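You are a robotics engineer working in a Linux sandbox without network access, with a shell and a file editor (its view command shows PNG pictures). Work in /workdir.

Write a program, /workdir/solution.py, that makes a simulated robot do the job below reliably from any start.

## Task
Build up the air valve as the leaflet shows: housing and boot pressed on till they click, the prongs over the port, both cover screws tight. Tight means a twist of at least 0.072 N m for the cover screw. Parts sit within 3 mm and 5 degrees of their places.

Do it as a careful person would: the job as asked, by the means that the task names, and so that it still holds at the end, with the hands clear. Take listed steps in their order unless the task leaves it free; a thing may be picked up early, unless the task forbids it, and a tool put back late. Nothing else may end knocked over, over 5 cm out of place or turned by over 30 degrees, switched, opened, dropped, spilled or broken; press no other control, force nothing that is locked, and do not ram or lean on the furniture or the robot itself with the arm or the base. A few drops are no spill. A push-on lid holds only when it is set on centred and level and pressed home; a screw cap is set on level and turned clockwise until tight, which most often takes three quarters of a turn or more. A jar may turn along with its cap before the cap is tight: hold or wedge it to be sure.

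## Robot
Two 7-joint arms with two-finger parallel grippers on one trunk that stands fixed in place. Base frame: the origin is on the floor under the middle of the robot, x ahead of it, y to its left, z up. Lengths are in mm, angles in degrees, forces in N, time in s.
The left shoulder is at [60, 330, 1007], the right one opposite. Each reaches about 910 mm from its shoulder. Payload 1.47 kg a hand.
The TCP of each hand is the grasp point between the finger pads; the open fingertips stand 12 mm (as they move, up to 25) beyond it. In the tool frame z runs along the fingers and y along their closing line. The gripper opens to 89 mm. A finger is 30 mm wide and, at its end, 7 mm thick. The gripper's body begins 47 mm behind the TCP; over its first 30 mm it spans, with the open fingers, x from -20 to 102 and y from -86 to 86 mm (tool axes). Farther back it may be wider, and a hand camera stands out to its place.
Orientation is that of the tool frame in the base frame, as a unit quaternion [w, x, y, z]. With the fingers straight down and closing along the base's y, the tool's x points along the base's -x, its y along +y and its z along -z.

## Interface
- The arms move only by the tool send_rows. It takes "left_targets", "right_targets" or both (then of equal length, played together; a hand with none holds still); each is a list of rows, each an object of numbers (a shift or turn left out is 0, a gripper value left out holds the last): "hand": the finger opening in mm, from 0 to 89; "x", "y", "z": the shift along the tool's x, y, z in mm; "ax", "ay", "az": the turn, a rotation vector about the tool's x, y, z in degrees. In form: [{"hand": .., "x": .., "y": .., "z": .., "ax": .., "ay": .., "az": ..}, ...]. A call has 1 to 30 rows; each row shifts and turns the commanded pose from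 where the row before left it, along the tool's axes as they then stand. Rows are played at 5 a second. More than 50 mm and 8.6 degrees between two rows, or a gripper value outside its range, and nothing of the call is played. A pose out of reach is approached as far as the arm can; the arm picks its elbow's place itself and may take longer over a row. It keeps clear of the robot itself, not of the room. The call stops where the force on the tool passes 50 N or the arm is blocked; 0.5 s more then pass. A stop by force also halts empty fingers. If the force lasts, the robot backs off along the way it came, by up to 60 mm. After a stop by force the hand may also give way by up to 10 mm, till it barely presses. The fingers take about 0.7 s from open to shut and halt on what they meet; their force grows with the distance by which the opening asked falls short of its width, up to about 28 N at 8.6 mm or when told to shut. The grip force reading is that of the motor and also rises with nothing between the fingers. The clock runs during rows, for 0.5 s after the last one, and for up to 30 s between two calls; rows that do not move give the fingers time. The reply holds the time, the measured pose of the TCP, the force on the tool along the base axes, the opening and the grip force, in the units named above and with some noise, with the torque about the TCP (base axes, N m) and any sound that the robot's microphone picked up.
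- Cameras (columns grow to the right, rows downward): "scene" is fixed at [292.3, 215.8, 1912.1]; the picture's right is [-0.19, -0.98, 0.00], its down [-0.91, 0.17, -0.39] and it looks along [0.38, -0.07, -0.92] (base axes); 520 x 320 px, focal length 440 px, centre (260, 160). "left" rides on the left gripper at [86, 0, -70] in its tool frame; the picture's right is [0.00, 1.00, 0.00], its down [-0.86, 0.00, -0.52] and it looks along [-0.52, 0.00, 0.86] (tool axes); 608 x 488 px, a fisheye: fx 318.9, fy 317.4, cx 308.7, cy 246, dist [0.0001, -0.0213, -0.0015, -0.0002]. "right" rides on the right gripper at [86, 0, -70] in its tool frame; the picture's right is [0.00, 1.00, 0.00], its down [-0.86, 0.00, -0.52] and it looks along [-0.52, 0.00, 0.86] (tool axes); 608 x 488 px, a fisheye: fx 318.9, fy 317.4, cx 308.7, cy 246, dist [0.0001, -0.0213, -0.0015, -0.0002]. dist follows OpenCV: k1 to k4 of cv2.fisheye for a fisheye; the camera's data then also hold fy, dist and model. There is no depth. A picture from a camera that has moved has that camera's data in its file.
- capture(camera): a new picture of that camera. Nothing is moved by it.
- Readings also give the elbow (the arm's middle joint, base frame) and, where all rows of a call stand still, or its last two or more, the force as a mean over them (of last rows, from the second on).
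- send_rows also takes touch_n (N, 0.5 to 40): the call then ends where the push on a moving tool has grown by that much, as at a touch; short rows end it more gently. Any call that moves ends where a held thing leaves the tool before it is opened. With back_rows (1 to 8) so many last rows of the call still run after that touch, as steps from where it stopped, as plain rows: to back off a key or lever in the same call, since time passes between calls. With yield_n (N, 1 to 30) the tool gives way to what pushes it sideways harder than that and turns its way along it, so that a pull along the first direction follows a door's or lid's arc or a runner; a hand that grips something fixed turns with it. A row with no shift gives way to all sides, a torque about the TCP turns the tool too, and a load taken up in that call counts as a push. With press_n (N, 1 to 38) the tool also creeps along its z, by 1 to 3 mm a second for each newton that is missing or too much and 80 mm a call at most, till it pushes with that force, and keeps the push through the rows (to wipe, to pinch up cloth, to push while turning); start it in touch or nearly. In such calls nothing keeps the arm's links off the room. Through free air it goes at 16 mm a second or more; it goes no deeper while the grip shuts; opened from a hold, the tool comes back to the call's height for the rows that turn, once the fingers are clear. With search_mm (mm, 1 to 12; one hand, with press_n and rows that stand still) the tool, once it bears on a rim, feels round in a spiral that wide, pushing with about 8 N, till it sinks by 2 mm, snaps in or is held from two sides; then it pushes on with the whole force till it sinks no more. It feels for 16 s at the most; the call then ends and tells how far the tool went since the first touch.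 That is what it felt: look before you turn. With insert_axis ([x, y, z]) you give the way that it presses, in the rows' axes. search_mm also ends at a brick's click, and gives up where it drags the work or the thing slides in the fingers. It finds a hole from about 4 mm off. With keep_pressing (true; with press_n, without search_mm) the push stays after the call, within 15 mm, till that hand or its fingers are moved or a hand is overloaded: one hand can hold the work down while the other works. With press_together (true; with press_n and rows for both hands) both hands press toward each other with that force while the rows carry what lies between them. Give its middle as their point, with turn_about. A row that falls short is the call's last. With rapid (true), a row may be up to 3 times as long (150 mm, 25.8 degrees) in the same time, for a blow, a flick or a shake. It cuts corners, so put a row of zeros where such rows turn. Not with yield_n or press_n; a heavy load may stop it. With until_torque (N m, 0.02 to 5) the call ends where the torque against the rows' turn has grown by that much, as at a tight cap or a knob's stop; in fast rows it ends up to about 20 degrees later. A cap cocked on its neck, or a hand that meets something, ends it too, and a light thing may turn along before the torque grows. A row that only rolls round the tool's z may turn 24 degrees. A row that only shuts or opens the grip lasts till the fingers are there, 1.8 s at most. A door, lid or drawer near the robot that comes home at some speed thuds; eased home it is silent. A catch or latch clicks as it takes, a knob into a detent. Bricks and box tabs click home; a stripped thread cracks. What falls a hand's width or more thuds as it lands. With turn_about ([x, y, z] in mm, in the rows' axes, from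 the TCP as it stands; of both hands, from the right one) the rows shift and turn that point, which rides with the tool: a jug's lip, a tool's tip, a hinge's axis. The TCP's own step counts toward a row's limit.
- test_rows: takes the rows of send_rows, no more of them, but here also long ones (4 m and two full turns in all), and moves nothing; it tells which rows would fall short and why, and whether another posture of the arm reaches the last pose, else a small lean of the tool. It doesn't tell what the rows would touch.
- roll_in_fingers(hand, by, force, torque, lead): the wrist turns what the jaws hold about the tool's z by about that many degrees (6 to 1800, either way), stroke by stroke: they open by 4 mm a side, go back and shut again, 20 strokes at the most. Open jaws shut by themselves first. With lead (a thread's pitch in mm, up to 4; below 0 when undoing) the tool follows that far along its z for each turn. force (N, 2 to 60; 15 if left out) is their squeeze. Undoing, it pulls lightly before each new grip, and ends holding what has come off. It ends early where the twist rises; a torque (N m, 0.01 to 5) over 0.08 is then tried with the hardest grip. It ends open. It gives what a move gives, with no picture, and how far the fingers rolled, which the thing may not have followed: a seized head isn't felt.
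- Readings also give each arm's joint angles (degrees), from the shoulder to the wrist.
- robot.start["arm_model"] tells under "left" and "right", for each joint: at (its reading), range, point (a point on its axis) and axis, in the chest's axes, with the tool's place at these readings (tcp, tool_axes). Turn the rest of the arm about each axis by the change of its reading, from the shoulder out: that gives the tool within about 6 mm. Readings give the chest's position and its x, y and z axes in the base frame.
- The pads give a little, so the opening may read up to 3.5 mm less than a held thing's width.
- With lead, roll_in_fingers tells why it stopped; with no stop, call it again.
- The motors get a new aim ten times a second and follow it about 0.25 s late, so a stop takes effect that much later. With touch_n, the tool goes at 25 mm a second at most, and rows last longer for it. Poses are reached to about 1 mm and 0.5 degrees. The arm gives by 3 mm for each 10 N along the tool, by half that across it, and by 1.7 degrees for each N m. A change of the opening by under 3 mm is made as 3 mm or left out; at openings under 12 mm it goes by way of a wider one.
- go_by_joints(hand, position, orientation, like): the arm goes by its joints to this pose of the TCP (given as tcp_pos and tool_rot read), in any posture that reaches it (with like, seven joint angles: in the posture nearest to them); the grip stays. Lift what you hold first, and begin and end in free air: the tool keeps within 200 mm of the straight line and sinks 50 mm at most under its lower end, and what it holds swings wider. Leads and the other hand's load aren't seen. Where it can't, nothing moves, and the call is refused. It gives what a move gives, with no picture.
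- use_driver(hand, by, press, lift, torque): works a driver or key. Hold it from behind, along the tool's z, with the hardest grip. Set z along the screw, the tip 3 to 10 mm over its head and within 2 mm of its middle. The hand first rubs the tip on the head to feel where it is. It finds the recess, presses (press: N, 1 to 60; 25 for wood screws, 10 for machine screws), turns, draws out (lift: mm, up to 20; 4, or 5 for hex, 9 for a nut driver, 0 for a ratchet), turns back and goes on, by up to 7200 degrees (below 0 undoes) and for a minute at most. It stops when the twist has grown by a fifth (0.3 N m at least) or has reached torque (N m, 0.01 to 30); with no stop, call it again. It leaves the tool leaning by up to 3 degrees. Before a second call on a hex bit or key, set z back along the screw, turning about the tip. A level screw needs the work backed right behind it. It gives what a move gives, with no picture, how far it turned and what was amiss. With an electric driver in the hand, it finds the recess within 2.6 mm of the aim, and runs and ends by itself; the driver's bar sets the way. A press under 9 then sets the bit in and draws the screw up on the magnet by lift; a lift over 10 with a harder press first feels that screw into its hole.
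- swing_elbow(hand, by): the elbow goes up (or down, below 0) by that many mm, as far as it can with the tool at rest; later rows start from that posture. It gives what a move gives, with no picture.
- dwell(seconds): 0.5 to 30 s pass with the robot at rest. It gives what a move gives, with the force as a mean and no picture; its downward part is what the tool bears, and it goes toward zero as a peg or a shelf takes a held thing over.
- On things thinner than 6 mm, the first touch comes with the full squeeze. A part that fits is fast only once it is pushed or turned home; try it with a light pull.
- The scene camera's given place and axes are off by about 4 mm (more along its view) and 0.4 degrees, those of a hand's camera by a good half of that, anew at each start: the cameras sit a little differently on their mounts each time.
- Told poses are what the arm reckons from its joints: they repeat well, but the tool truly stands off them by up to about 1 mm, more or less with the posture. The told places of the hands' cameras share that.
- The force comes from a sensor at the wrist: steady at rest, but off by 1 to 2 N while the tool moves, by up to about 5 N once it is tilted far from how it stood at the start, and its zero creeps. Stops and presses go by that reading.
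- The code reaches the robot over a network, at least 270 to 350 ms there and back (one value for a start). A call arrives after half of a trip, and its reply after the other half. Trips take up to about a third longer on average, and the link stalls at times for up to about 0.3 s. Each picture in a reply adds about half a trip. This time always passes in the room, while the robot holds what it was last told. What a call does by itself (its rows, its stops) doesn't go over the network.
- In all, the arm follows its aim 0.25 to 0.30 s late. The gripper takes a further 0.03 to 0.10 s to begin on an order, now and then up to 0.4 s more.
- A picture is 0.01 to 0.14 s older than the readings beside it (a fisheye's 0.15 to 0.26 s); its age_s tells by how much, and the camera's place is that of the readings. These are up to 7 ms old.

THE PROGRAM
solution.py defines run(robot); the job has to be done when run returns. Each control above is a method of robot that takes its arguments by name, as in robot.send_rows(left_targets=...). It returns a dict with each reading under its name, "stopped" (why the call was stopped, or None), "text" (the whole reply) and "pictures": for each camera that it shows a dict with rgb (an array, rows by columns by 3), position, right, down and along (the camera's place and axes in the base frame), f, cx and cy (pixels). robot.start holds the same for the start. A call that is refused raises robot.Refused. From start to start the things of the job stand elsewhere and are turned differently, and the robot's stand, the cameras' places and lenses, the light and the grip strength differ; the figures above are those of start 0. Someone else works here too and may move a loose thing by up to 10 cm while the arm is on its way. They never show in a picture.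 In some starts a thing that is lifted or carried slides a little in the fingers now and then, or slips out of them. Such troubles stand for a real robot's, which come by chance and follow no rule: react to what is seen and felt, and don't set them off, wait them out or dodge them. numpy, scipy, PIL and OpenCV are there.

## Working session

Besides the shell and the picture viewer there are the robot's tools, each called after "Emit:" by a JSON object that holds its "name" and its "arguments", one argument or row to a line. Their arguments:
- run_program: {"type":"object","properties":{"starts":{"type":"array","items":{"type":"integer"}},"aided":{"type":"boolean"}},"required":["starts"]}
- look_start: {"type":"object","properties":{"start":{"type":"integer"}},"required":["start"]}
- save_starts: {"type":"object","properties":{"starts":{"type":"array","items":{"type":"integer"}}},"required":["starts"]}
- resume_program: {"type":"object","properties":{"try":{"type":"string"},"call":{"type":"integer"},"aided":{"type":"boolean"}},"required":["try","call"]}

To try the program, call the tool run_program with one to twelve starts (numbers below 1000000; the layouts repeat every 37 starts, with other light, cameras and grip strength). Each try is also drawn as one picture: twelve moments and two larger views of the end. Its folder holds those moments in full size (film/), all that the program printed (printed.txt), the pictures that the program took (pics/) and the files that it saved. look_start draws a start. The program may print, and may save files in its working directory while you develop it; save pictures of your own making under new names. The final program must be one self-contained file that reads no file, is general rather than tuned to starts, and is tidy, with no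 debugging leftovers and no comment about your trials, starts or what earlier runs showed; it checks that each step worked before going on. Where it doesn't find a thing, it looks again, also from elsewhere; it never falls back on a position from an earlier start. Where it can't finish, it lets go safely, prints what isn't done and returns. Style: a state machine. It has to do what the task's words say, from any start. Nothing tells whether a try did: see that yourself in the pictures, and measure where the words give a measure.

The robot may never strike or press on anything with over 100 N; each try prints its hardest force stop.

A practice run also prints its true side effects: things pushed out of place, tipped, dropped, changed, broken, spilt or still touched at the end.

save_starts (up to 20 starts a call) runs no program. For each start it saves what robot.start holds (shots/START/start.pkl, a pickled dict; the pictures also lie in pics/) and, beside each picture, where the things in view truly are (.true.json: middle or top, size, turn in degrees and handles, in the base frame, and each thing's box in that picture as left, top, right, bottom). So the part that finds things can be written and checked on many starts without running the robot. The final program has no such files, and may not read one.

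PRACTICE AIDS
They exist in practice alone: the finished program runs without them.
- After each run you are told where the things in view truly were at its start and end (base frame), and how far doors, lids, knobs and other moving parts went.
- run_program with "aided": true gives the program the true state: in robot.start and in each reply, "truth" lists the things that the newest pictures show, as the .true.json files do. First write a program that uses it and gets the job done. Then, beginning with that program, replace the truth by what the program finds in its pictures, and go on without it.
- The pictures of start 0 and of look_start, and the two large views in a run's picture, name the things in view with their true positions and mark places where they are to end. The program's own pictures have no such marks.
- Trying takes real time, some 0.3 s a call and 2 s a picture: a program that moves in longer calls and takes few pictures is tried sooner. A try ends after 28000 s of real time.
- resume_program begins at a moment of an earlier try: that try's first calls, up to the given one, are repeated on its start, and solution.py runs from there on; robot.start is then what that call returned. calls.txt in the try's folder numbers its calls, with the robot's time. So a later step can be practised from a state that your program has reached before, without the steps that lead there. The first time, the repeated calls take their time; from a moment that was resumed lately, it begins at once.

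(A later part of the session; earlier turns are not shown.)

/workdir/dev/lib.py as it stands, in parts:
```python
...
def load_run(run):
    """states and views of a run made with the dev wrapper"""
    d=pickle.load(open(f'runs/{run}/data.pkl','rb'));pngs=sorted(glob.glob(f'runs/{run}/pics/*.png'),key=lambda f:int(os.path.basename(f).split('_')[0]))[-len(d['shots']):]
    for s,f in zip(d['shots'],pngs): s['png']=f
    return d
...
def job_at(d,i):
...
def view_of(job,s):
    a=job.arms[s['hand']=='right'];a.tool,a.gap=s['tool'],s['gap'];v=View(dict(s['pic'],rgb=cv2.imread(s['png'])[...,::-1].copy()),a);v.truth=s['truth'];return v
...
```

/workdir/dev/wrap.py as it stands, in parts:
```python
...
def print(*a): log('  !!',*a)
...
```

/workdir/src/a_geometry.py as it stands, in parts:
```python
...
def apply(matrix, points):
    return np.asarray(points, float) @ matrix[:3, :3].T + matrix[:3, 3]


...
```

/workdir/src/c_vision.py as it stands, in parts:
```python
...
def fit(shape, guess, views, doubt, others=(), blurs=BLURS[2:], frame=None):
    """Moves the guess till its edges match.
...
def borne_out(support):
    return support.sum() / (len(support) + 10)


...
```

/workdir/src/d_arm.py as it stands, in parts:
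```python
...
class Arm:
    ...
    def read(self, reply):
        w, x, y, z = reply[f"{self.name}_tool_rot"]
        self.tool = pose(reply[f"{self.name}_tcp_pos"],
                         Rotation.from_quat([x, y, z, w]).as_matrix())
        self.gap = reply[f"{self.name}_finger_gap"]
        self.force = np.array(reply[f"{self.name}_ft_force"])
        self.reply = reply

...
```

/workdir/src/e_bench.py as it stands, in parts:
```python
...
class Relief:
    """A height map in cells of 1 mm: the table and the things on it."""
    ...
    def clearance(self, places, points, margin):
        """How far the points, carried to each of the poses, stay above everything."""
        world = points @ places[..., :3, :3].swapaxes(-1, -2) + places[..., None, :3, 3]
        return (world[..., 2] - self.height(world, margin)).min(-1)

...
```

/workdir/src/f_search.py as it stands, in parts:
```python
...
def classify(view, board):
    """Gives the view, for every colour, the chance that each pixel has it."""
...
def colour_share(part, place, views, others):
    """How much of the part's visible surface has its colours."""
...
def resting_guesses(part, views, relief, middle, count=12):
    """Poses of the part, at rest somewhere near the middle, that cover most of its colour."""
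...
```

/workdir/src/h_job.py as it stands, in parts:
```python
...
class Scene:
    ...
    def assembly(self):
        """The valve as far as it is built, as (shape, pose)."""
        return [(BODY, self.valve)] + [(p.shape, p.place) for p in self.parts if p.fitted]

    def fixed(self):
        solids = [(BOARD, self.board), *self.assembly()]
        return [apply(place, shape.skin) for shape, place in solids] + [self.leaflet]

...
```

```bash
cd /workdir; cat src/b1_shapes.py src/b2_models.py; cat dev/wrap.py dev/mk.py dev/data.py dev/t_plan2.py dev/par.sh
```

```text
# -------------------------------------------------------------------------------------- shapes


def circle(radius, centre=(0, 0), step=2.5):
    t = np.linspace(0, 2 * np.pi, max(12, int(2 * np.pi * radius / step)), endpoint=False)
    return np.column_stack([np.cos(t), np.sin(t)]) * radius + centre


def mirrored(half):
    half = np.array(half, float)
    return np.vstack([half, half[::-1] * [1, -1]])


def rectangle(x0, x1, y0, y1):
    return np.array([(x0, y0), (x1, y0), (x1, y1), (x0, y1)], float)


def tube(outer, inner, height):
    return [(inner, 0), (outer, 0), (outer, height), (inner, height)]


def walk(outline, step):
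    """Points along a closed outline, with the direction of the outline at each."""
    points, directions = [], []
    for a, b in zip(outline, np.roll(outline, -1, 0)):
        count = max(1, int(round(np.linalg.norm(b - a) / step)))
        points.append(a + (np.arange(count)[:, None] + 0.5) / count * (b - a))
        directions.append(np.tile(unit(b - a), (count, 1)))
    return np.vstack(points), np.vstack(directions)


def at_height(points, z):
    return np.column_stack([points, np.broadcast_to(z, len(points))])


class Region:
    """The signed distance to a flat outline with holes."""

    def __init__(self, outline, holes=()):
        self.step = max(0.2, np.ptp(outline, axis=0).max() / 600)
        self.origin = outline.min(0) - 8
        size = ((np.ptp(outline, axis=0) + 16) / self.step).astype(int)
        mask = np.zeros(size, np.uint8)
        for loop, value in [(outline, 1)] + [(hole, 0) for hole in holes]:
            cells = np.round((loop - self.origin) / self.step * 16).astype(np.int32)
            cv2.fillPoly(mask, [cells[:, ::-1].copy()], value, shift=4)
        outside, inside = (ndimage.distance_transform_edt(m) for m in (1 - mask, mask))
        self.grid = np.where(mask, 1 - inside, outside).astype(np.float32) * self.step

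    def __call__(self, a, b):
        i, j = (np.clip((v - origin) / self.step + 0.5, 0, size - 1).astype(int)
                for v, origin, size in zip((a, b), self.origin, self.grid.shape))
        return self.grid[i, j]


class Shape:
    """A solid made of a profile (radius, height) turned about z, and of flat plates.

    A plate is (outline, holes, bottom, top). The profile runs anticlockwise.
    """

    def __init__(self, profile=(), plates=(), step=2.0):
        self.profile, self.step = np.array(profile, float).reshape(-1, 2), step
        self.round = not plates
        self.section = None
        self.plates = [(Region(outline, holes), low, high) for outline, holes, low, high in plates]
        edges, skin = [], []
        if len(profile):
            radii = np.where(self.profile[:, 0] > 0, self.profile[:, 0], -9)
            self.section = Region(np.column_stack([radii, self.profile[:, 1]]))
            sides = unit(np.roll(self.profile, -1, 0) - self.profile)
            self.normals = sides[:, ::-1] * [1, -1]
            for i, (radius, z) in enumerate(self.profile):
                if radius > 0:
                    out = unit(circle(radius, step=step))
                    faces = [at_height(out * n[0], n[1]) for n in self.normals[[i - 1, i]]]
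                    edges.append([at_height(out * radius, z),
                                  at_height(out[:, ::-1] * [-1, 1], 0), *faces])
            skin += [at_height(circle(radius, step=step), z)
                     for radius, z in np.vstack([walk(self.profile, step)[0], self.profile])]
        for (outline, holes, low, high), (region, _, _) in zip(plates, self.plates):
            for loop in (outline, *holes):
                points, along = walk(loop, step)
                across = at_height(along[:, ::-1] * [1, -1], 0)
                for z, face in {low: -UP, high: UP}.items():
                    edges.append([at_height(points, z), at_height(along, 0), across,
                                  np.tile(face, (len(points), 1))])
                skin += [at_height(points, z) for z in span(low, high, step)]
            inner = lattice(*(span(a, b, step) for a, b in zip(outline.min(0), outline.max(0))))
            skin += [at_height(inner[region(*inner.T) < 0], z) for z in (low, high)]
        skin = np.vstack(skin)
        self.skin = skin[self.distance(skin) > -0.6]
        self.centre = (self.skin.min(0) + self.skin.max(0)) / 2
        self.radius = np.linalg.norm(self.skin - self.centre, axis=1).max()
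        self.height = self.skin[:, 2].max()
        edges = [np.vstack(column) for column in zip(*edges)]
        creased = np.sum(edges[2] * edges[3], 1) < 0.8
        real = self.stands_out(*edges[:3]) | ~creased
        self.edges, self.creased = [column[real] for column in edges], creased[real]

    def distance(self, points):
        x, y, z = np.moveaxis(points, -1, 0)
        distance = self.section(np.hypot(x, y), z) if self.section else np.inf
        for region, low, high in self.plates:
            distance = np.minimum(distance,
                                  np.maximum(region(x, y), np.maximum(low - z, z - high)))
        return distance

    def stands_out(self, points, tangents, normals):
        """Which edges are not buried in the solid or flush with one of its faces."""
        a, b = 0.9 * unit(circle(4, step=0.6) + 0.01).T[:, :, None, None]
        around = points + a * normals + b * np.cross(tangents, normals)
        inside = (self.distance(around) <= 0.05).mean(0)
        return (abs(inside - 0.5) > 0.09) & (inside < 0.92)

    def outline(self, eye):
        """Points and directions of all lines that can show as edges from this place."""
        points, tangents, first, second = self.edges
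        sight = eye - points
        shown = self.creased | (np.sum(first * sight, 1) * np.sum(second * sight, 1) < 0)
        points, tangents = [points[shown]], [tangents[shown]]
        for i, (a, b) in enumerate(zip(self.profile, np.roll(self.profile, -1, 0))):
            outward, upward = self.normals[i]
            if outward < 0.3 or np.linalg.norm(b - a) < 1.9:
                continue
            cosine = (a[0] - upward * (eye[2] - a[1]) / outward) / (np.hypot(*eye[:2]) + 1e-6)
            if abs(cosine) < 1:
                line = walk(np.array([a, b]), 0.75 * self.step)[0]
                line = line[:len(line) // 2]
                for side in (1, -1):
                    out = heading(bearing(eye) + side * np.degrees(np.arccos(cosine)))
                    points.append(line[:, :1] * out + line[:, 1:] * UP)
                    tangents.append(np.tile(unit((b - a) @ [out, UP]), (len(line), 1)))
        return np.vstack(points), np.vstack(tangents)

    def hides(self, points, eye):
        """Which points lie behind the solid; both are given in the shape's frame."""
        sight = unit(eye - points)
        middle = np.sum((self.centre - points) * sight, 1)
        miss = np.sum((points + middle[:, None] * sight - self.centre) ** 2, 1)
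        near = np.flatnonzero((miss < self.radius ** 2) & (middle > -self.radius))
        hidden = np.zeros(len(points), bool)
        travel = np.maximum(middle[near] - self.radius, 0.8)
        while len(near):
            distance = self.distance(points[near] + travel[:, None] * sight[near])
            hidden[near[distance < -0.25]] = True
            travel = travel + np.maximum(distance, 1.0)
            going = (distance >= -0.25) & (travel < middle[near] + self.radius)
            near, travel = near[going], travel[going]
        return hidden


def spring(outer, inner, height):
    """A coil spring; its end coils taper, so its edges show a little short of its ends."""
    shape = Shape([(inner + 0.8, 1), (outer - 0.8, 1), (outer, 2.8), (outer, height - 2.8),
                   (outer - 0.8, height - 1), (inner + 0.8, height - 1), (inner, height - 2.8),
                   (inner, 2.8)])
    ends = [at_height(circle((outer + inner) / 2), z) for z in (0, height)]
    shape.skin, shape.height = np.vstack([shape.skin, *ends]), height
    return shape


SCREW_HOLES = [(2.3, 46.5), (2.3, -46.5)]
QUARTER = np.array([(31.8, 3), (31, 8), (29.9, 14), (29.9, 25.3), (28.5, 28.5), (25.3, 29.9),
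                    (14, 29.9), (8, 31), (3, 31.8)])
FLANGE_OUTLINE = mirrored(np.vstack([QUARTER, QUARTER[::-1] * [-1, 1]]))
FLANGE = Shape(plates=[(FLANGE_OUTLINE, [circle(24.3)]
                        + [circle(1.8, c) for c in lattice(*[[-23.8, 23.8]] * 2)], 0, 0)])
INLET_SPRING = spring(12.1, 9.1, 29.4)
PISTON_SPRING = spring(14.6, 11.3, 34.4)
POPPET = Shape([(0, 0), (8.75, 0), (8.75, 14), (16.1, 14), (15.9, 16.5), (5.8, 16.5), (5.8, 35.3),
                (5, 36.5), (0, 36.5)])
GASKET = Shape(tube(31.9, 24.9, 1.8))
PISTON = Shape([(0, 0), (11, 0), (11, 12), (30.4, 12), (30.4, 22.8), (6.9, 22.8), (6.9, 45.3),
                (0, 45.3)])
BUFFER = Shape(tube(17, 7.5, 13))
RING = Shape(tube(18.9, 7.4, 4.3))
PLUNGER = Shape(tube(6, 0, 37.2), step=1.5)
BOOT = Shape([(12.6, 0), (16.3, 0), (16.3, 10.5), (9.3, 21), (6.1, 21), (6.1, 17), (12.6, 9)])
SCREW = Shape([(0, 0), (1.9, 0), (1.9, 14), (4.2, 14), (4.2, 18), (0, 18)], step=1.0)
HOUSING = Shape(
    [(15.5, 0), (22, 0), (22, 7), (36, 7), (36, 48), (31.6, 48), (31.6, 11), (21.3, 11),
     (21.3, 27.4), (15.5, 27.4)],
    [(mirrored([(49, 7.2), (45.7, 11.5), (40.2, 16.9), (35.6, 24.6), (26.6, 35.1), (24.7, 48.7),
                (21.6, 52.2), (7, 62.2), (2.3, 64), (-2, 62.2), (-17.6, 50.5), (-52.7, 52),
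                (-54.6, 50.2), (-55, 39), (-53, 37.1), (-23.1, 34.3), (-29.6, 28.3),
                (-35.4, 20.6), (-39.2, 12), (-40.8, 4)]),
      [circle(36)] + [circle(2.8, c) for c in SCREW_HOLES], 48.5, 55.4)], step=2.5)
COVER = Shape(
    [(6.4, 0), (35, 0), (35, 4), (23.7, 4.5), (23.7, 21.7), (11.8, 21.7), (11.8, 30.2),
     (6.4, 30.2)],
    [(mirrored([(37.9, 11.6), (29.3, 30.3), (8.1, 57), (-3.5, 57), (-26.8, 32.8), (-39.4, 14.6),
                (-52, 7.3)]),
      [circle(6.4)] + [circle(2.6, c) for c in SCREW_HOLES], 4, 8.4)], step=2.5)

DRIVER = Shape([(0, 0), (2.5, 0), (2.5, 103), (12.5, 103), (13, 125), (16, 165), (16, 194),
                (12, 203), (0, 203)], step=3.0)

# The board with its holders (x, y, radius, bore), and the valve body in the frame of its flange.
HOLDERS = [(50, 300, 17.5, 11.5), (-61, 240, 11, 0), (-62, 174, 9, 0), (-62, 112, 15.5, 9.3),
           (45, 165, 14.5, 0), (-27.5, -130, 10, 2.5), (-27.5, -178, 10, 2.5),
           (0, -252, 12.5, 6.4), (62, -252, 7, 0)]
RAILS = [(-91, -18, 326.5), (-91, -18, 303), (40, 84, -308), (40, 84, -328)]
BOARD = Shape(plates=[(rectangle(-105, 105, -360, 360), [], -12, 0)]
              + [(circle(r, (x, y)), [circle(bore, (x, y))] * (bore > 0), 0, 12)
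                 for x, y, r, bore in HOLDERS]
              + [(rectangle(x0, x1, y - 2.7, y + 2.7), [], 0, 8) for x0, x1, y in RAILS], step=2.5)
BODY = Shape([(0, -50), (29, -50), (29, -1), (22, -1), (22, -14.5), (12.5, -22.5), (12.5, -41.5),
              (0, -41.5)],
             [(FLANGE_OUTLINE, [circle(22.6)], -6, 0),
              (rectangle(-36, 36, -52, 48), [circle(26)], -80, -2.5),
              (rectangle(-66, -30, -18, 18), [], -66, -30),
              (rectangle(-38, 38, -62, 60), [], -97.5, -65),
              (rectangle(-51, 51, -70, 70), [], -97.5, -80),
              (rectangle(-60, 59, -18, 18), [], -97.5, -86),
              (rectangle(-18, 18, -78, 78), [], -97.5, -86)], step=2.5)
LEAFLET = Shape(plates=[(rectangle(0, 297, -210, 210), [], 0, 0)], step=3.0)
LEAFLET_LEAN = turn([0, -62.5, 0])
LEAFLET_STAND = np.vstack([lattice(span(-3, 297, 2), span(-216, 216, 2), [0]), *(
    lattice(span(1.92 * depth, 297, 3), [-216, 216], [-depth]) for depth in range(3, 150, 3))])
TABLE_TOP, BOARD_TOP, RAIL_TOP = 740.0, 752.0, 760.0
FLANGE_ON_BOARD = pose([5, 0, 98])
COVER_TOP = 54.9        # of its plate, in the flange's frame

# ---- dev wrapper
import pickle,base64,time,traceback,builtins
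np.set_printoptions(precision=1,suppress=True,linewidth=200)
def log(*a):
    with open('log.txt','a') as f: builtins.print(*a,file=f)
def print(*a): log('  !!',*a)
class Spy:
    def __init__(s,robot,n0=0):
        s.r=robot;s.start=robot.start;s.Refused=robot.Refused;s.n=n0;s.truth=[];s.t=robot.start.get('time_s',0);s.shots=[];s.pic=None
    def __getattr__(s,name):
        f=getattr(s.r,name)
        def g(**k):
            try: d=f(**k)
            except s.Refused as e: log('     refused',name,str(e)[:200]);raise
            s.n+=1;s.t=d.get('time_s',s.t)
            if name=='capture': s.truth=d.get('truth',[]);s.pic=list(d['pictures'].values())[0]
            extra=[l for l in d.get('text','').split('\n') if l and not l.startswith(('left joints allow','right joints allow','left_','right_','time_s','chest','picture','truth','stopped: the force on the tool changed by as much')) and 'changed by as much as was asked' not in l]
            if name!='capture' and extra: log(f'     [{s.n}] {name}:',' | '.join(extra)[:260])
            return d
        return g
J=None
def vs_truth(part,place):
    ts=[t for t in J.robot.truth if t['name'].endswith(part.name)]
    if not ts or place is None: return ''
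    c=apply(place,part.shape.centre);t=min(ts,key=lambda t:np.linalg.norm(t['centre']-c))
    return f"TRUE-me {t['centre']-c} tilt {t.get('tilt')}/{tilt_of(place):.0f}"+('' if part.shape.round else f" yaw {t['yaw']}/{bearing(place[:3,0]):.1f}")
def snapshot():
    sc=J.scene;names=[a.name for a in J.arms]
    pl=J.plan and dict(J.plan.__dict__,arm=J.plan.arm.name,site=J.part.sites.index(J.plan.site))
    return dict(n=J.robot.n,arms=[(a.mount,a.zoom,a.aim) for a in J.arms],arm=J.arm.name,plan=pl,surveys=J.surveys,start={k:J.robot.start[k] for k in('arm_model','chest position')},
        scene=sc and dict(valve=sc.valve,leaflet=LEAF[0],cloth=sc.cloth[::1+len(sc.cloth)//1500].astype(np.float32),things=[{k:v for k,v in t.__dict__.items() if k in KEEP} for t in sc.things],part=J.part and sc.parts.index(J.part)))
LEAF=[None]
KEEP=('place','fitted','setbacks','ruled_out','shunned','fast','presses')
def restore(job,st):
    for a,m in zip(job.arms,st['arms']): a.mount,a.zoom,a.aim=m
    job.arm=job.arms[st['arm']=='right'];job.surveys=st['surveys']
    if st['scene']:
        sc=job.scene=Scene(st['scene']['valve']);sc.cloth=st['scene']['cloth'];LEAF[0]=st['scene'].get('leaflet')
        if LEAF[0] is not None: sc.leaflet=apply(LEAF[0],LEAFLET_STAND)
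        for t,d in zip(sc.things,st['scene']['things']): t.__dict__.update(d)
        job.part=sc.parts[st['scene']['part']] if st['scene'].get('part') is not None else sc.due()
    if st['plan']: job.plan=Plan(**dict(st['plan'],arm=job.arms[st['plan']['arm']=='right'],site=job.part.sites[st['plan']['site']] if isinstance(st['plan']['site'],int) else job.part.sites[0]))
STATES=[];CUR=[None]
def wrap_state(name):
    f=getattr(Job,name)
    def g(self):
        CUR[0]=name;STATES.append(dict(snapshot(),state=name));pickle.dump(dict(states=STATES,shots=J.robot.shots),open('data.pkl','wb'))
        p=self.scene and self.part;t0=time.process_time()
        log(f"#{len(STATES)-1} {name.upper()} {p.name if p else ''} call {J.robot.n} t {J.robot.t:.0f}")
        if STOP and STOP(self,name): return State.DONE
        r=f(self);sc=self.scene
        if name=='orient': log('   valve',sc.valve[:3,3],round(bearing(sc.valve[:3,0]),2),[(a.mount[:3,3],turn_of(a.mount)) for a in self.arms])
        if name=='survey': log('   ',' '.join(f"{t.name.split()[-1]}{'-' if t.place is None else (apply(t.place,t.shape.centre)-sc.board[:3,3])[:2].round().astype(int)}t{0 if t.place is None else tilt_of(t.place):.0f}" for t in sc.things if not t.fitted),'cloth',len(sc.cloth))
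        if name in('locate','verify') and p and p.place is not None: log('   at',p.place[:3,3]-(sc.board if name=='locate' else sc.valve)[:3,3],f'tilt {tilt_of(p.place):.1f}',vs_truth(p,p.place))
        if time.process_time()-t0>25: log('   cpu',round(time.process_time()-t0))
        return r
    setattr(Job,name,g)
for _s in State:
    if _s is not State.DONE: wrap_state(_s.name.lower())
def after(owner,name):
    def deco(h):
        f=owner[name] if isinstance(owner,dict) else getattr(owner,name)
        def g(*a,**k):
            r=f(*a,**k);h(r,*a,**k);return r
        if isinstance(owner,dict): owner[name]=g
        else: setattr(owner,name,g)
        return h
    return deco
@after(Arm,'look')
def _(v,A):
    J.robot.shots.append(dict(n=J.robot.n,state=len(STATES)-1,name=CUR[0],pic={k:x for k,x in J.robot.pic.items() if k!='rgb'},tool=A.tool,gap=A.gap,hand=A.name,truth=J.robot.truth,hold=J.plan and J.plan.hold))
@after(Arm,'feel')
def _(r,A,goal,*a,**k): log('   feel',int(r),'tool-goal',(A.tool-goal)[:3,3],'F',A.force,'gap',A.gap)
@after(Arm,'play')
def _(r,A,poses,gap=None,*a,**k):
    if 'press_n' in k: log('   pressed',k['press_n'],'d',(A.tool-poses[-1])[:3,3],'z',round(A.tool[2,3],2),'F',A.force,'gap',A.gap,'t',round(J.robot.t))
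@after(Arm,'push')
def _(r,A,f,*a,**k): log('   eased z',round(A.tool[2,3],2),'F',A.force)
@after(Job,'lower')
def _(r,job,aside,h): log('   lowered',aside[:2],'->',r)
@after(Arm,'roll')
def _(r,A,by,*a,**k):
    if k: log('   roll',by,k,r,A.gap,A.reply[A.name+'_ft_torque'])
@after(Planner,'plan')
@after(Planner,'relay')
def _(pl,P,*a,**k):
    if pl: log(f"   {'seat' if pl.final else 'RELAY'}({pl.arm.name[0]} s{P.part.sites.index(pl.site)} tau{angle(pl.hold[:3,2],-UP):.0f} pt{angle(pl.pick[:3,2],-UP):.0f} tw{twist_of(pl.pick):.0f}>{twist_of(pl.target):.0f} o{pl.opening-pl.site.width:.0f} c{pl.cost:.1f})"+('' if pl.final else f" ->t{tilt_of(pl.goal):.0f} {pl.goal[:2,3]-J.scene.board[:2,3]}"))
@after(Finder,'examine')
def _(s,F,*a,**k):
    if CUR[0]!='survey': log(f'   examine {F.part.name} f{s.fill:.2f} s{s.sharpness:.2f} u{s.unsupported:.1f} t{tilt_of(s.place):.0f}')
@after(Finder,'refine')
def _(s,F,place,*a,**k):
    if CUR[0]=='pick': log(f'   refine {len(F.views)} f{s.fill:.2f} s{s.sharpness:.2f} d',(s.place-place)[:3,3])
@after(globals(),'pose_in_hand')
def _(r,shape,hold,view,*a,**k): h=r[0];log('   in hand gap',view.gap,round(r[1],2),'gf',view.arm.reply[view.arm.name+'_grasp_force'],'d',apply(h,shape.centre)-apply(hold,shape.centre),turn_of(h@inverse(hold)),vs_truth(J.part,view.tool@h))
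@after(globals(),'find_leaflet')
def _(r,*a): LEAF[0]=r
@after(globals(),'calibrate')
def _(r,shape,place,views): log('   calibrate d',(r[0]-place)[:3,3],round(borne_out(r[1]),2))
@after(globals(),'fit')
def _(r,shape,guess,*a,**k):
    if CUR[0]=='verify': log(f'   fit d',(r[0]-guess)[:3,3],'tilt',round(tilt_of(r[0]),1),'q',round(borne_out(r[1]),2),len(r[1]))
def run(robot):
    global J
    st=STATE and pickle.loads(base64.b64decode(STATE))
    if st: robot.start=dict(st['start'],**robot.start)
    J=Job(Spy(robot,st['n'] if st else 0))
    if st:
        restore(J,st);first=State[st['state'].upper()];_o=J.orient
        def once():
            del J.orient;return first
        J.orient=once
    try: J.run()
    except Exception: log(traceback.format_exc());raise
    finally: pickle.dump(dict(states=STATES,shots=J.robot.shots),open('data.pkl','wb'));log('END t',J.robot.t,'calls',J.robot.n)
"""mk.py [rundir stateindex] [--stop 'expr']: build solution.py with the dev wrapper"""
import sys,pickle,base64,subprocess,os
os.chdir('/workdir');a=sys.argv[1:];stop='None'
if '--stop' in a: i=a.index('--stop');stop='lambda job,name: '+a[i+1];a=a[:i]+a[i+2:]
state='None'
if a:
    st=pickle.load(open(f'{a[0]}/data.pkl','rb'))['states'][int(a[1])]
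    if len(a)>2: st['state']=a[2]
    state=repr(base64.b64encode(pickle.dumps(st)).decode());print('resume at call',st['n'],st['state'])
open('/tmp/state.py','w').write(f'STATE={state}\nSTOP={stop}\n')
subprocess.run(['python3','dev/build.py','/tmp/state.py','dev/wrap.py'],check=True)
exec(open('/workdir/dev/lib.py').read())
def run_of(k): return os.path.basename(sorted(glob.glob(f'runs/03[2345]_start{k}'))[0])
def surveyed(k,colours=True):
    d=load_run(run_of(k));job=job_at(d,1)
    sv=[s for s in d['shots'] if s['name']=='survey'][:8];V=[view_of(job,s) for s in sv]
    if colours: V=[classify(v,job.scene.board) for v in V]
    T={}
    for s in d['shots']:
        if s['state']<=1:
            for t in s['truth']: T[(t['name'],tuple(t['centre']))]=t
    return job,V,list(T.values())
def true_scene(k):
    """job whose things lie where they truly do"""
    D=pickle.load(open('dev/layouts.pkl','rb'))[k];job=Job(FR);job.scene=sc=Scene(D['valve']);sc.cloth=D['cloth'];sc.leaflet=apply(D['leaflet'],LEAFLET_STAND)
    for t,p in zip(sc.things,D['places']): t.place=p
    return job
exec(open('/workdir/dev/data.py').read())
def desc(p,pl,B): return f" {'seat' if pl.final else 'RELAY'}({pl.arm.name[0]} s{p.sites.index(pl.site)} tau{angle(pl.hold[:3,2],-UP):.0f} pt{angle(pl.pick[:3,2],-UP):.0f} tw{twist_of(pl.pick):.0f}>{twist_of(pl.target):.0f} o{pl.opening-pl.site.width:.0f} c{pl.cost:.1f}"+(')' if pl.final else f" ->t{tilt_of(pl.goal):.0f} {(pl.goal[:2,3]-B[:2]).round().astype(int)})")
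def rested(p,goal):
    tl=tilt_of(goal);ft=p.rests[min(p.rests,key=lambda r:abs(r-tl))];c=apply(goal,p.shape.centre);lo=apply(goal,p.shape.skin)[:,2].min()
    g=turned(goal,unit(np.cross(UP,goal[:3,2]))*(ft-tl),c);return raised(g,lo-apply(g,p.shape.skin)[:,2].min())
if __name__=='__main__':
  only=os.environ.get('ONLY','');lim=float(os.environ.get('LIM',7))
  for k in map(int,sys.argv[1:]):
    job=true_scene(k);sc=job.scene;B=sc.board[:3,3]
    for p in sc.parts:
        if only in p.name:
            t0=time.time();o=f"{k} B{B[0]:.0f},{B[1]:.0f} {p.name.split()[-1]} t{tilt_of(p.place):.0f} b{bearing(p.place[:3,2]) if tilt_of(p.place)>2 else 0:.0f} {(p.place[:2,3]-B[:2]).round().astype(int)}";show=False
            for i in range(4):
                pl=Planner(p,sc.seat(p),sc.relief(p),job.arms).plan()
                if not pl: o+=' NONE';show=True;break
                o+=desc(p,pl,B);show|=pl.cost>lim or not pl.final
                if pl.final: break
                p.place=rested(p,pl.goal)
            if show: print(o,f'{time.time()-t0:.0f}s',flush=True)
        p.place=sc.seat(p);p.fitted=True
#!/bin/bash
export OMP_NUM_THREADS=1; cd /workdir
python3 $1 $(seq 0 2 36) > /tmp/s0.txt 2>&1 & python3 $1 $(seq 1 2 36) > /tmp/s1.txt 2>&1; wait; sort -n -s -k1,1 /tmp/s0.txt /tmp/s1.txt
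```

View /workdir/v/verify_037_start35.png

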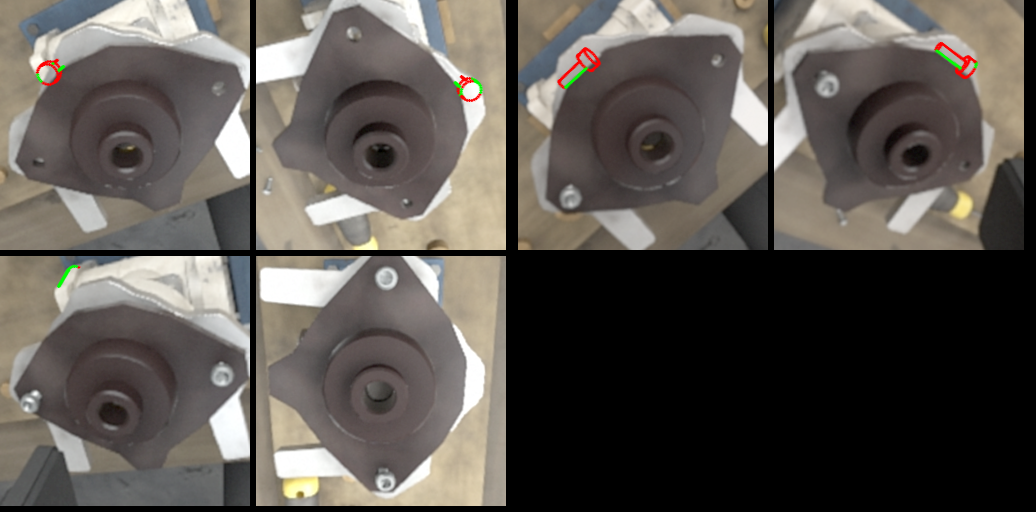

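```bash
cd /workdir; cat src/c_vision.py
```

```text
# -------------------------------------------------------------------------------------- vision


def gripper_boxes(gap):
    """The gripper as boxes (x0, x1, y0, y1, z0, z1) of the tool frame."""
    tip, y = tip_length(gap), gap / 2
    finger = [(-16, 16, y, y + 6.5, tip - 41, tip), (-9, 9, y, y + 12, tip - 41, tip - 9),
              (-16, 16, y - 2, y + 20, tip - 52, tip - 40), (-16, 16, 0, y + 32, -75, tip - 52),
              (-9, 9, 0, y + 51, -75, tip - 64)]
    other = [(x0, x1, -y1, -y0, z0, z1) for x0, x1, y0, y1, z0, z1 in finger]
    return np.array(finger + other + [(-25, 25, -51, 51, -82, -46)], float)


def box_points(box, step, edges_only=False):
    points = lattice(*(span(low, high, step) for low, high in box.reshape(3, 2)))
    return points[((points == box[::2]) | (points == box[1::2])).sum(1) > edges_only]


class Gripper:
    """The gripper as a thing that can hide others."""

    def __init__(self, gap):
        self.boxes = gripper_boxes(gap)

    def hides(self, points, eye):
        low, high = ((self.boxes[:, None, k::2] - points) / (eye - points + 1e-9) for k in (0, 1))
        enter, leave = np.minimum(low, high).max(-1), np.maximum(low, high).min(-1)
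        return ((enter < leave) & (leave > 0) & (enter < 1)).any(0)


class View:
    """A picture of a hand camera."""

    def __init__(self, picture, arm):
        self.arm, self.tool, self.gap = arm, arm.tool, arm.gap
        axes = np.column_stack([picture[name] for name in ("right", "down", "along")])
        self.told = pose(picture["position"], Rotation.from_matrix(axes).as_matrix())
        self.focal = np.array([picture["f"], picture["fy"]])
        self.middle = np.array([picture["cx"], picture["cy"]])
        self.lens = [*picture["dist"][::-1], 1.0]
        self.rgb = picture["rgb"]
        self.image = cv2.GaussianBlur(picture["rgb"].astype(np.float32), (0, 0), 0.6)
        self.slopes = [cv2.Scharr(self.image, -1, dx, 1 - dx, scale=1 / 32) for dx in (1, 0)]
        self.open = np.zeros(self.image.shape[:2], np.uint8)
        cv2.circle(self.open, np.round(self.middle).astype(int).tolist(), 300, 1, -1)
        self.open[:3] = self.open[-3:] = 0
        self.whole = self.open.copy()
        for box in gripper_boxes(arm.gap):
            points = box_points(box + [-1, 1, -1, 1, 0, 1], 12)
            hull = cv2.convexHull(self.project(apply(self.tool, points[points[:, 2] > -90])))
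            cv2.fillConvexPoly(self.open, np.round(hull).astype(np.int32), 0)

    @property
    def camera(self):
        return self.told @ self.arm.mount

    def with_fingers(self):
        """The same view with the fingers not masked out."""
        view = copy.copy(self)
        view.open = self.whole
        return view

    def project(self, points):
        camera = self.camera
        local = (points - camera[:3, 3]) @ camera[:3, :3]
        off_axis = np.hypot(local[..., 0], local[..., 1]) + 1e-9
        theta = np.arctan2(off_axis, local[..., 2])
        scale = self.arm.zoom * theta * np.polyval(self.lens, theta ** 2) / off_axis
        return (self.middle + self.focal * local[..., :2] * scale[..., None]).astype(np.float32)

    def sample(self, image, pixels, method=cv2.INTER_LINEAR):
        return cv2.remap(image, pixels.astype(np.float32), None, method)

    def shows(self, pixels):
        column, row = np.moveaxis(np.round(pixels).astype(int), -1, 0)
        rows, columns = self.open.shape
        return self.open[np.clip(row, 0, rows - 1), np.clip(column, 0, columns - 1)] > 0

    def unhidden(self, points, things):
        """Which points can be seen past the gripper and the things, given as (shape, pose)."""
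        seen = self.shows(self.project(points))
        for shape, place in things:
            back = inverse(place)
            seen[seen] = ~shape.hides(apply(back, points[seen]), apply(back, self.camera[:3, 3]))
        return seen


class Edges:
    """The visible edges of a shape in a view, each with the image edges found across it."""

    def __init__(self, view, shape, place, others, reach):
        self.view = view
        eye = view.camera[:3, 3]
        points, tangents = shape.outline(apply(inverse(place), eye))
        tangents = tangents @ place[:3, :3].T
        world = apply(place, points)
        seen = (view.unhidden(world, [(shape, place), *others])
                & (abs(np.sum(unit(world - eye) * tangents, 1)) < 0.95))
        self.points, world = points[seen], world[seen]
        self.pixels = view.project(world)
        along = unit(view.project(world + 0.3 * tangents[seen]) - self.pixels)
        self.across = along[:, ::-1] * [1, -1]
        self.gain = np.column_stack([self.offset(world + step) for step in np.eye(3)])
        self.found = self.strength = np.zeros((0, 1))
        if not seen.any():
            return
        steps = np.arange(-reach - 0.5, reach + 0.6, 0.5)
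        strip = self.pixels[:, None] + steps[:, None] * self.across[:, None]
        dx, dy = (sum(view.sample(slope, strip + side * along[:, None], cv2.INTER_CUBIC)
                      for side in (-0.8, 0.8)) for slope in view.slopes)
        slope, skew = (np.linalg.norm(dx * d[:, None, :1] + dy * d[:, None, 1:], axis=2)
                       for d in (self.across, along))
        before, peak, after = slope[:, :-2], slope[:, 1:-1], slope[:, 2:]
        is_peak = (peak >= before) & (peak > after) & view.shows(strip[:, 1:-1])
        bend = np.maximum(2 * peak - before - after, 1e-6)
        self.found = steps[1:-1] + 0.25 * (after - before) / bend * is_peak
        light = view.sample(view.image, strip).mean(2)[:, 1:-1] + 20
        contrast = np.maximum(peak - 1.5 * skew[:, 1:-1], 0) / light
        self.strength = is_peak * contrast ** 2 / (contrast ** 2 + 0.12 ** 2)

    def offset(self, world):
        return np.sum((self.view.project(world) - self.pixels) * self.across, 1)

    def match(self, place, blur):
        """How far each edge is from its match in the image, in pixels, and how sure that is."""
        miss = self.found - self.offset(apply(place, self.points))[:, None]
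        weight = self.strength * np.exp(-0.5 * (miss / blur) ** 2)
        total = weight.sum(1)
        return (weight * miss).sum(1) / (total + 1e-9), total / (total + 0.15), weight.max(1)

    def jacobian(self, place, about):
        arms = apply(place, self.points) - about
        return np.hstack([self.gain, np.radians(np.cross(arms, self.gain))])


def moved(place, step, about):
    return shifted(turned(place, step[3:], about), step[:3])


BLURS = (6.0, 4.0, 2.6, 1.7, 1.1, 0.8)
EDGE_NOISE = 2.0        # pixels; generous, since the errors of neighbouring points go together


def fit(shape, guess, views, doubt, others=(), blurs=BLURS[2:], frame=None):
    """Moves the guess till its edges match.

    `doubt` is how far off the guess may be along and about the axes of `frame`. Returns the pose
    and, for every visible edge point, how well the pictures bear it out (0 to 1).
    """
    frame = pose(apply(guess, shape.centre)) if frame is None else frame
    axes, pivot = np.kron(np.eye(2), frame[:3, :3]), apply(inverse(guess), frame[:3, 3])
    place, total, stiffness = guess, np.zeros(6), axes / np.square(doubt) @ axes.T
    for blur in blurs:
        edges = [Edges(view, shape, place, others, np.ceil(2.2 * blur)) for view in views]
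        for _ in range(4):
            about = apply(place, pivot)
            miss, weight, _ = map(np.concatenate, zip(*(e.match(place, blur) for e in edges)))
            rows = np.vstack([e.jacobian(place, about) for e in edges])
            weighted = rows.T * weight / max(EDGE_NOISE, 1.5 * blur) ** 2
            step = np.linalg.solve(weighted @ rows + stiffness, weighted @ miss - stiffness @ total)
            place, total = moved(place, step, about), total + step
    return place, np.concatenate([e.match(place, 1.0)[2] for e in edges])


def borne_out(support):
    return support.sum() / (len(support) + 10)


def pose_in_hand(shape, hold, view):
    """A held part's pose in the tool's frame, and how well it shows there.

    It is taken to sit as it was grasped, unless it shows much better slid or swung.
    """
    skin, pad = apply(hold, shape.skin), gripper_boxes(view.gap)[0]
    distance = np.linalg.norm(np.maximum(np.maximum(pad[::2] - skin, skin - pad[1::2]), 0), axis=1)
    contact = apply(view.tool, skin[distance < distance.min() + 1].mean(0) * [1, 0, 1])
    place, closing = view.tool @ hold, view.tool[:3, 1]
    upward = unit(UP - closing * closing[2])
    attempt = functools.partial(
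        fit, shape, views=[view.with_fingers()], others=[(Gripper(view.gap), view.tool)],
        frame=pose(contact, np.column_stack([np.cross(closing, upward), closing, upward])))
    best, support = attempt(place, doubt=(0.4, 0.3, 0.3, 3, 0.5, 3), blurs=BLURS[3:])
    score = borne_out(support)
    needed = max(score + 0.16, 1.55 * score)
    for slide, swung in itertools.product((0, 4, 9), (0, -12, 12, -25, 25)):
        guess = shifted(turned(place, swung * closing, contact), -slide * upward)
        found, support = attempt(guess, doubt=(0.15, 0.3, 3, 3, 5, 3))
        if borne_out(support) > max(score, needed):
            best, score = found, borne_out(support)
    return inverse(view.tool) @ best, score


def calibrate(shape, place, views):
    """Finds the thing's pose and the true mounts of the cameras together."""
    arms = list({view.arm: None for view in views})
    doubt = np.array([5, 5, 0.12, 0.3, 0.3, 5] + [2, 2, 2, 0.3, 0.3, 0.3, 0.005] * len(arms))
    total = np.zeros(len(doubt))
    for blur in BLURS + BLURS[-1:]:
        edges = [Edges(view, shape, place, (), np.ceil(2.2 * blur)) for view in views]
        for _ in range(4):
            about = apply(place, shape.centre)
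            normal, pull = np.diag(doubt ** -2.0), -total / doubt ** 2
            for e in edges:
                camera, first = e.view.camera, 6 + 7 * arms.index(e.view.arm)
                rows = np.zeros((len(e.points), len(doubt)))
                rows[:, :6] = e.jacobian(place, about)
                rows[:, first:first + 6] = -(e.jacobian(place, camera[:3, 3])
                                             @ np.kron(np.eye(2), camera[:3, :3]))
                rows[:, first + 6] = np.sum((e.pixels - e.view.middle) * e.across, 1)
                miss, weight, _ = e.match(place, blur)
                weighted = rows.T * weight / max(EDGE_NOISE, 1.5 * blur) ** 2
                normal, pull = normal + weighted @ rows, pull + weighted @ miss
            step = np.linalg.solve(normal, pull)
            place, total = moved(place, step[:6], about), total + step
            for arm, change in zip(arms, step[6:].reshape(-1, 7)):
                arm.mount = arm.mount @ pose(change[:3], turn(change[3:6]))
                arm.zoom *= 1 + change[6]
    return place, np.concatenate([e.match(place, 1.0)[2] for e in edges])
```

```bash
cd /workdir; cat > dev/t_verify3.py <<'E'
exec(open('/workdir/dev/lib.py').read())
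D={}
def test(run,i,missing=False):
    d=D.setdefault(run,None) or load_run(run);D[run]=d
    job=job_at(d,i);sc=job.scene;part=job.part;j=i
    if missing: j=max(k for k in range(i) if d['states'][k]['state']=='verify')
    S=[s for s in d['shots'] if s['state']==j];V=[classify(view_of(job,s),sc.board) for s in S]
    seat=sc.seat(part);rel=Relief(sc.board,sc.fixed());out=[]
    for g in resting_guesses(part,V,rel,seat[:3,3]):
        pl,q=fit(part.shape,g,V,(4,4,4,8,8,8),sc.assembly());sh=borne_out(q)/part.sharpness;cs=colour_share(part,pl,V,sc.assembly())
        out.append((round(sh*cs,2),round(sh,2),round(cs,2),len(q),round(rel.clearance(pl,part.shape.skin,-2),1),round(rel.clearance(pl,part.shape.skin,2),1),(apply(pl,part.shape.centre)-sc.valve[:3,3]).round()))
    out.sort(key=lambda o:-o[0]);print(run,i,part.name,'MISSING' if missing else '',[[float(x) for x in o[:6]]+[o[6]] for o in out[:2]],flush=True)
if sys.argv[1]=='a':
    for i in (41,45,47): test('037_start3',i)
    test('037_start13',45)
for run in sys.argv[1+(sys.argv[1]=='a'):]:
    d=D[run]=load_run(run);seen=set()
    for i,st in enumerate(d['states']):
        if st['state']=='verify' and st['scene']['part'] not in seen:
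            if seen: test(run,i,True)
            seen.add(st['scene']['part'])
E
export OMP_NUM_THREADS=1; python3 dev/t_verify3.py a 037_start35 > /tmp/a.txt 2>&1 & python3 dev/t_verify3.py 037_start12 037_start13 > /tmp/b.txt 2>&1; wait; cat /tmp/a.txt /tmp/b.txt
```

```text
037_start3 41 rubber buffer  [[0.52, 0.89, 0.58, 252.0, -0.3, -5.4, array([23., 16., 54.])], [0.51, 0.88, 0.58, 248.0, -0.3, -4.0, array([23., 16., 54.])]]
037_start3 45 rubber buffer  [[0.54, 0.91, 0.6, 349.0, -0.4, -2.9, array([23., 16., 54.])], [0.45, 0.76, 0.59, 354.0, 0.0, -2.5, array([23., 16., 54.])]]
037_start3 47 rubber buffer  [[0.55, 0.96, 0.57, 471.0, 0.5, -2.8, array([23., 16., 54.])], [0.54, 0.95, 0.57, 470.0, 0.1, -3.1, array([23., 16., 54.])]]
037_start13 45 rubber buffer  [[0.37, 0.68, 0.54, 498.0, 4.8, -6.8, array([-2.,  2., 64.])], [0.32, 0.59, 0.54, 473.0, -5.4, -6.4, array([-1.,  1., 63.])]]
037_start35 19 inlet poppet MISSING [[0.1, 0.33, 0.3, 248.0, 3.3, -1.3, array([  9., -10.,  14.])], [0.1, 0.34, 0.28, 263.0, 9.2, -2.3, array([ 5., -4.,  5.])]]
037_start35 24 fibre gasket MISSING [[0.0, 0.11, 0.01, 606.0, -2.5, -3.9, array([ 44., -56.,  -4.])], [0.0, 0.11, 0.01, 637.0, 0.3, -1.9, array([ 49., -50.,  -3.])]]
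037_start35 29 piston housing MISSING [[0.05, 0.16, 0.28, 1217.0, -6.0, -6.2, array([ 15., -15.,  33.])], [0.05, 0.15, 0.33, 857.0, 1.0, 1.0, array([26., 59., 27.])]]
037_start35 36 piston spring MISSING [[0.02, 0.16, 0.1, 230.0, 1.2, -1.8, array([-46.,  59.,  66.])], [0.02, 0.19, 0.11, 298.0, 1.8, -1.2, array([-39.,  62.,  68.])]]
037_start35 41 valve piston MISSING [[0.12, 0.2, 0.59, 369.0, -1.4, -2.0, array([  1., -36.,  73.])], [0.11, 0.34, 0.32, 88.0, -77.3, -77.8, array([-57.,  -8.,  -8.])]]
037_start35 46 rubber buffer MISSING [[0.09, 0.38, 0.25, 103.0, -1.6, -115.8, array([-31.,  61., -50.])], [0.03, 0.14, 0.23, 186.0, 27.8, -3.1, array([-61.,  48.,  64.])]]
037_start35 51 thrust ring MISSING [[0.02, 0.21, 0.11, 246.0, 2.7, 0.3, array([-27., -61.,  53.])], [0.02, 0.18, 0.1, 234.0, -2.9, -3.0, array([-16., -57.,  53.])]]
037_start35 56 top cover MISSING [[0.03, 0.2, 0.15, 685.0, -2.1, -2.4, array([ 41., -56.,  62.])], [0.03, 0.2, 0.16, 603.0, -8.2, -8.6, array([ 60., -57.,  53.])]]
037_start35 61 cover screw MISSING [[0.67, 0.79, 0.84, 141.0, -1.6, -6.8, array([41., 13., 57.])], [0.59, 0.72, 0.82, 186.0, 2.2, -2.8, array([41.,  6., 55.])]]
037_start35 66 cover screw MISSING [[0.53, 0.61, 0.87, 253.0, -1.0, -4.3, array([-25., -39.,  55.])], [0.53, 0.65, 0.83, 289.0, 2.9, -2.0, array([41.,  4., 57.])]]
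037_start35 81 plunger MISSING [[1.5, 2.01, 0.75, 37.0, -85.7, -115.2, array([ 29.,  53., -47.])], [0.76, 1.19, 0.64, 199.0, -3.1, -5.3, array([ 45., -10.,  54.])]]
037_start35 86 dust boot MISSING [[0.04, 0.18, 0.21, 441.0, 84.4, -0.5, array([-62.,  10.,  71.])], [0.04, 0.16, 0.23, 341.0, 3.5, -3.7, array([-63.,   5.,  69.])]]
037_start12 11 inlet poppet MISSING [[0.07, 0.41, 0.17, 233.0, 0.2, -3.3, array([8., 3., 8.])], [0.07, 0.38, 0.18, 260.0, 12.7, -4.0, array([ 5.,  4., 10.])]]
037_start12 16 fibre gasket MISSING [[0.01, 0.11, 0.06, 535.0, -0.7, -1.9, array([ 44., -61.,   2.])], [0.01, 0.11, 0.05, 552.0, 0.6, 0.0, array([ 52., -59.,  -6.])]]
037_start12 21 piston housing MISSING [[0.06, 0.17, 0.34, 997.0, -1.1, -3.6, array([20., 55., 24.])], [0.06, 0.22, 0.29, 868.0, -2.2, -2.2, array([ 4., 61., 24.])]]
037_start12 34 piston spring MISSING [[0.07, 0.38, 0.18, 258.0, 6.3, -3.5, array([-45.,  64.,  64.])], [0.07, 0.39, 0.17, 204.0, -1.8, -3.4, array([-39.,  58.,  66.])]]
037_start12 39 valve piston MISSING [[0.11, 0.19, 0.57, 586.0, -0.6, -0.8, array([-0., 36., 73.])], [0.1, 0.17, 0.56, 593.0, -2.7, -2.7, array([14., 14., 71.])]]
037_start12 44 rubber buffer MISSING [[0.09, 0.37, 0.23, 105.0, -2.5, -115.9, array([-34.,  60., -51.])], [0.07, 0.44, 0.16, 85.0, 1.8, -75.1, array([ 44., -57., -61.])]]
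037_start12 49 thrust ring MISSING [[0.04, 0.26, 0.14, 242.0, -0.4, -2.6, array([-21., -61.,  50.])], [0.02, 0.23, 0.09, 251.0, 0.6, -1.4, array([ -7., -59.,  53.])]]
037_start12 54 top cover MISSING [[0.04, 0.21, 0.17, 627.0, -4.2, -7.9, array([ 50., -61.,  58.])], [0.03, 0.18, 0.15, 675.0, -3.3, -3.3, array([ 40., -56.,  62.])]]
037_start12 65 cover screw MISSING [[0.64, 0.69, 0.92, 182.0, 0.4, -3.3, array([42., -8., 58.])], [0.57, 0.67, 0.85, 185.0, -0.0, -3.4, array([41.,  1., 52.])]]
037_start12 70 cover screw MISSING [[0.46, 0.49, 0.93, 221.0, -4.4, -4.4, array([-45., -40.,  48.])], [0.45, 0.54, 0.82, 294.0, 0.2, -2.9, array([41.,  2., 53.])]]
037_start12 85 plunger MISSING [[0.52, 0.84, 0.62, 185.0, 3.3, -0.1, array([-27.,  41.,  71.])], [0.5, 0.85, 0.58, 195.0, -6.2, -7.1, array([ 44., -15.,  50.])]]
037_start12 96 dust boot MISSING [[0.05, 0.28, 0.17, 394.0, 1.4, 1.4, array([-59.,   8.,  71.])], [0.03, 0.15, 0.18, 353.0, 1.3, -4.0, array([-62.,   4.,  66.])]]
037_start13 14 inlet poppet MISSING [[0.06, 0.24, 0.24, 235.0, 1.0, 1.0, array([-25., -56.,  11.])], [0.06, 0.22, 0.29, 254.0, -2.3, -2.4, array([-26., -50.,  15.])]]
037_start13 19 fibre gasket MISSING [[0.01, 0.13, 0.04, 608.0, -1.2, -2.6, array([ 56., -45.,  -6.])], [0.01, 0.18, 0.03, 632.0, 0.8, 0.0, array([ 41., -25.,   2.])]]
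037_start13 24 piston housing MISSING [[0.07, 0.23, 0.29, 1177.0, -9.9, -10.0, array([ -9., -15.,  28.])], [0.07, 0.23, 0.28, 1194.0, -7.8, -8.0, array([19., -4., 30.])]]
037_start13 31 piston spring MISSING [[0.02, 0.33, 0.05, 245.0, -3.3, -10.9, array([ 49., -64.,  -2.])], [0.02, 0.31, 0.06, 322.0, -3.3, -4.3, array([ 44., -61.,   4.])]]
037_start13 36 valve piston MISSING [[0.13, 0.23, 0.56, 385.0, -1.7, -2.3, array([ 6., 31., 72.])], [0.12, 0.2, 0.62, 362.0, -3.8, -3.8, array([-32.,  20.,  71.])]]
037_start13 45 rubber buffer MISSING [[0.15, 0.59, 0.25, 114.0, 4.5, -1.0, array([ 55., -41., -64.])], [0.13, 0.53, 0.25, 107.0, 4.8, 0.8, array([ 55., -31., -62.])]]
037_start13 54 thrust ring MISSING [[0.01, 0.2, 0.04, 436.0, 2.8, 2.8, array([-28., -64.,  57.])], [0.01, 0.15, 0.03, 457.0, 1.8, 0.5, array([-25., -60.,  57.])]]
037_start13 59 top cover MISSING [[0.03, 0.21, 0.13, 643.0, -1.5, -4.1, array([ 41., -35.,  64.])], [0.03, 0.22, 0.15, 587.0, 5.2, 5.0, array([ 31., -53.,  70.])]]
037_start13 64 cover screw MISSING [[0.64, 0.66, 0.96, 192.0, -3.6, -3.6, array([-43.,  39.,  50.])], [0.6, 0.68, 0.89, 189.0, 0.4, -2.3, array([43., -1., 54.])]]
037_start13 69 cover screw MISSING [[0.59, 0.71, 0.83, 184.0, 1.4, -2.5, array([43.,  7., 55.])], [0.58, 0.68, 0.85, 195.0, -0.4, -4.0, array([42.,  6., 54.])]]
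037_start13 78 plunger MISSING [[1.12, 1.33, 0.84, 108.0, -11.1, -13.6, array([-34.,  44.,  49.])], [0.63, 0.96, 0.66, 121.0, -9.0, -9.0, array([-43.,  45.,  48.])]]
037_start13 83 dust boot MISSING [[0.1, 0.5, 0.21, 208.0, -36.4, -49.3, array([34., 56., 10.])], [0.04, 0.34, 0.12, 239.0, 0.5, -5.9, array([ 9., 57., 70.])]]
```

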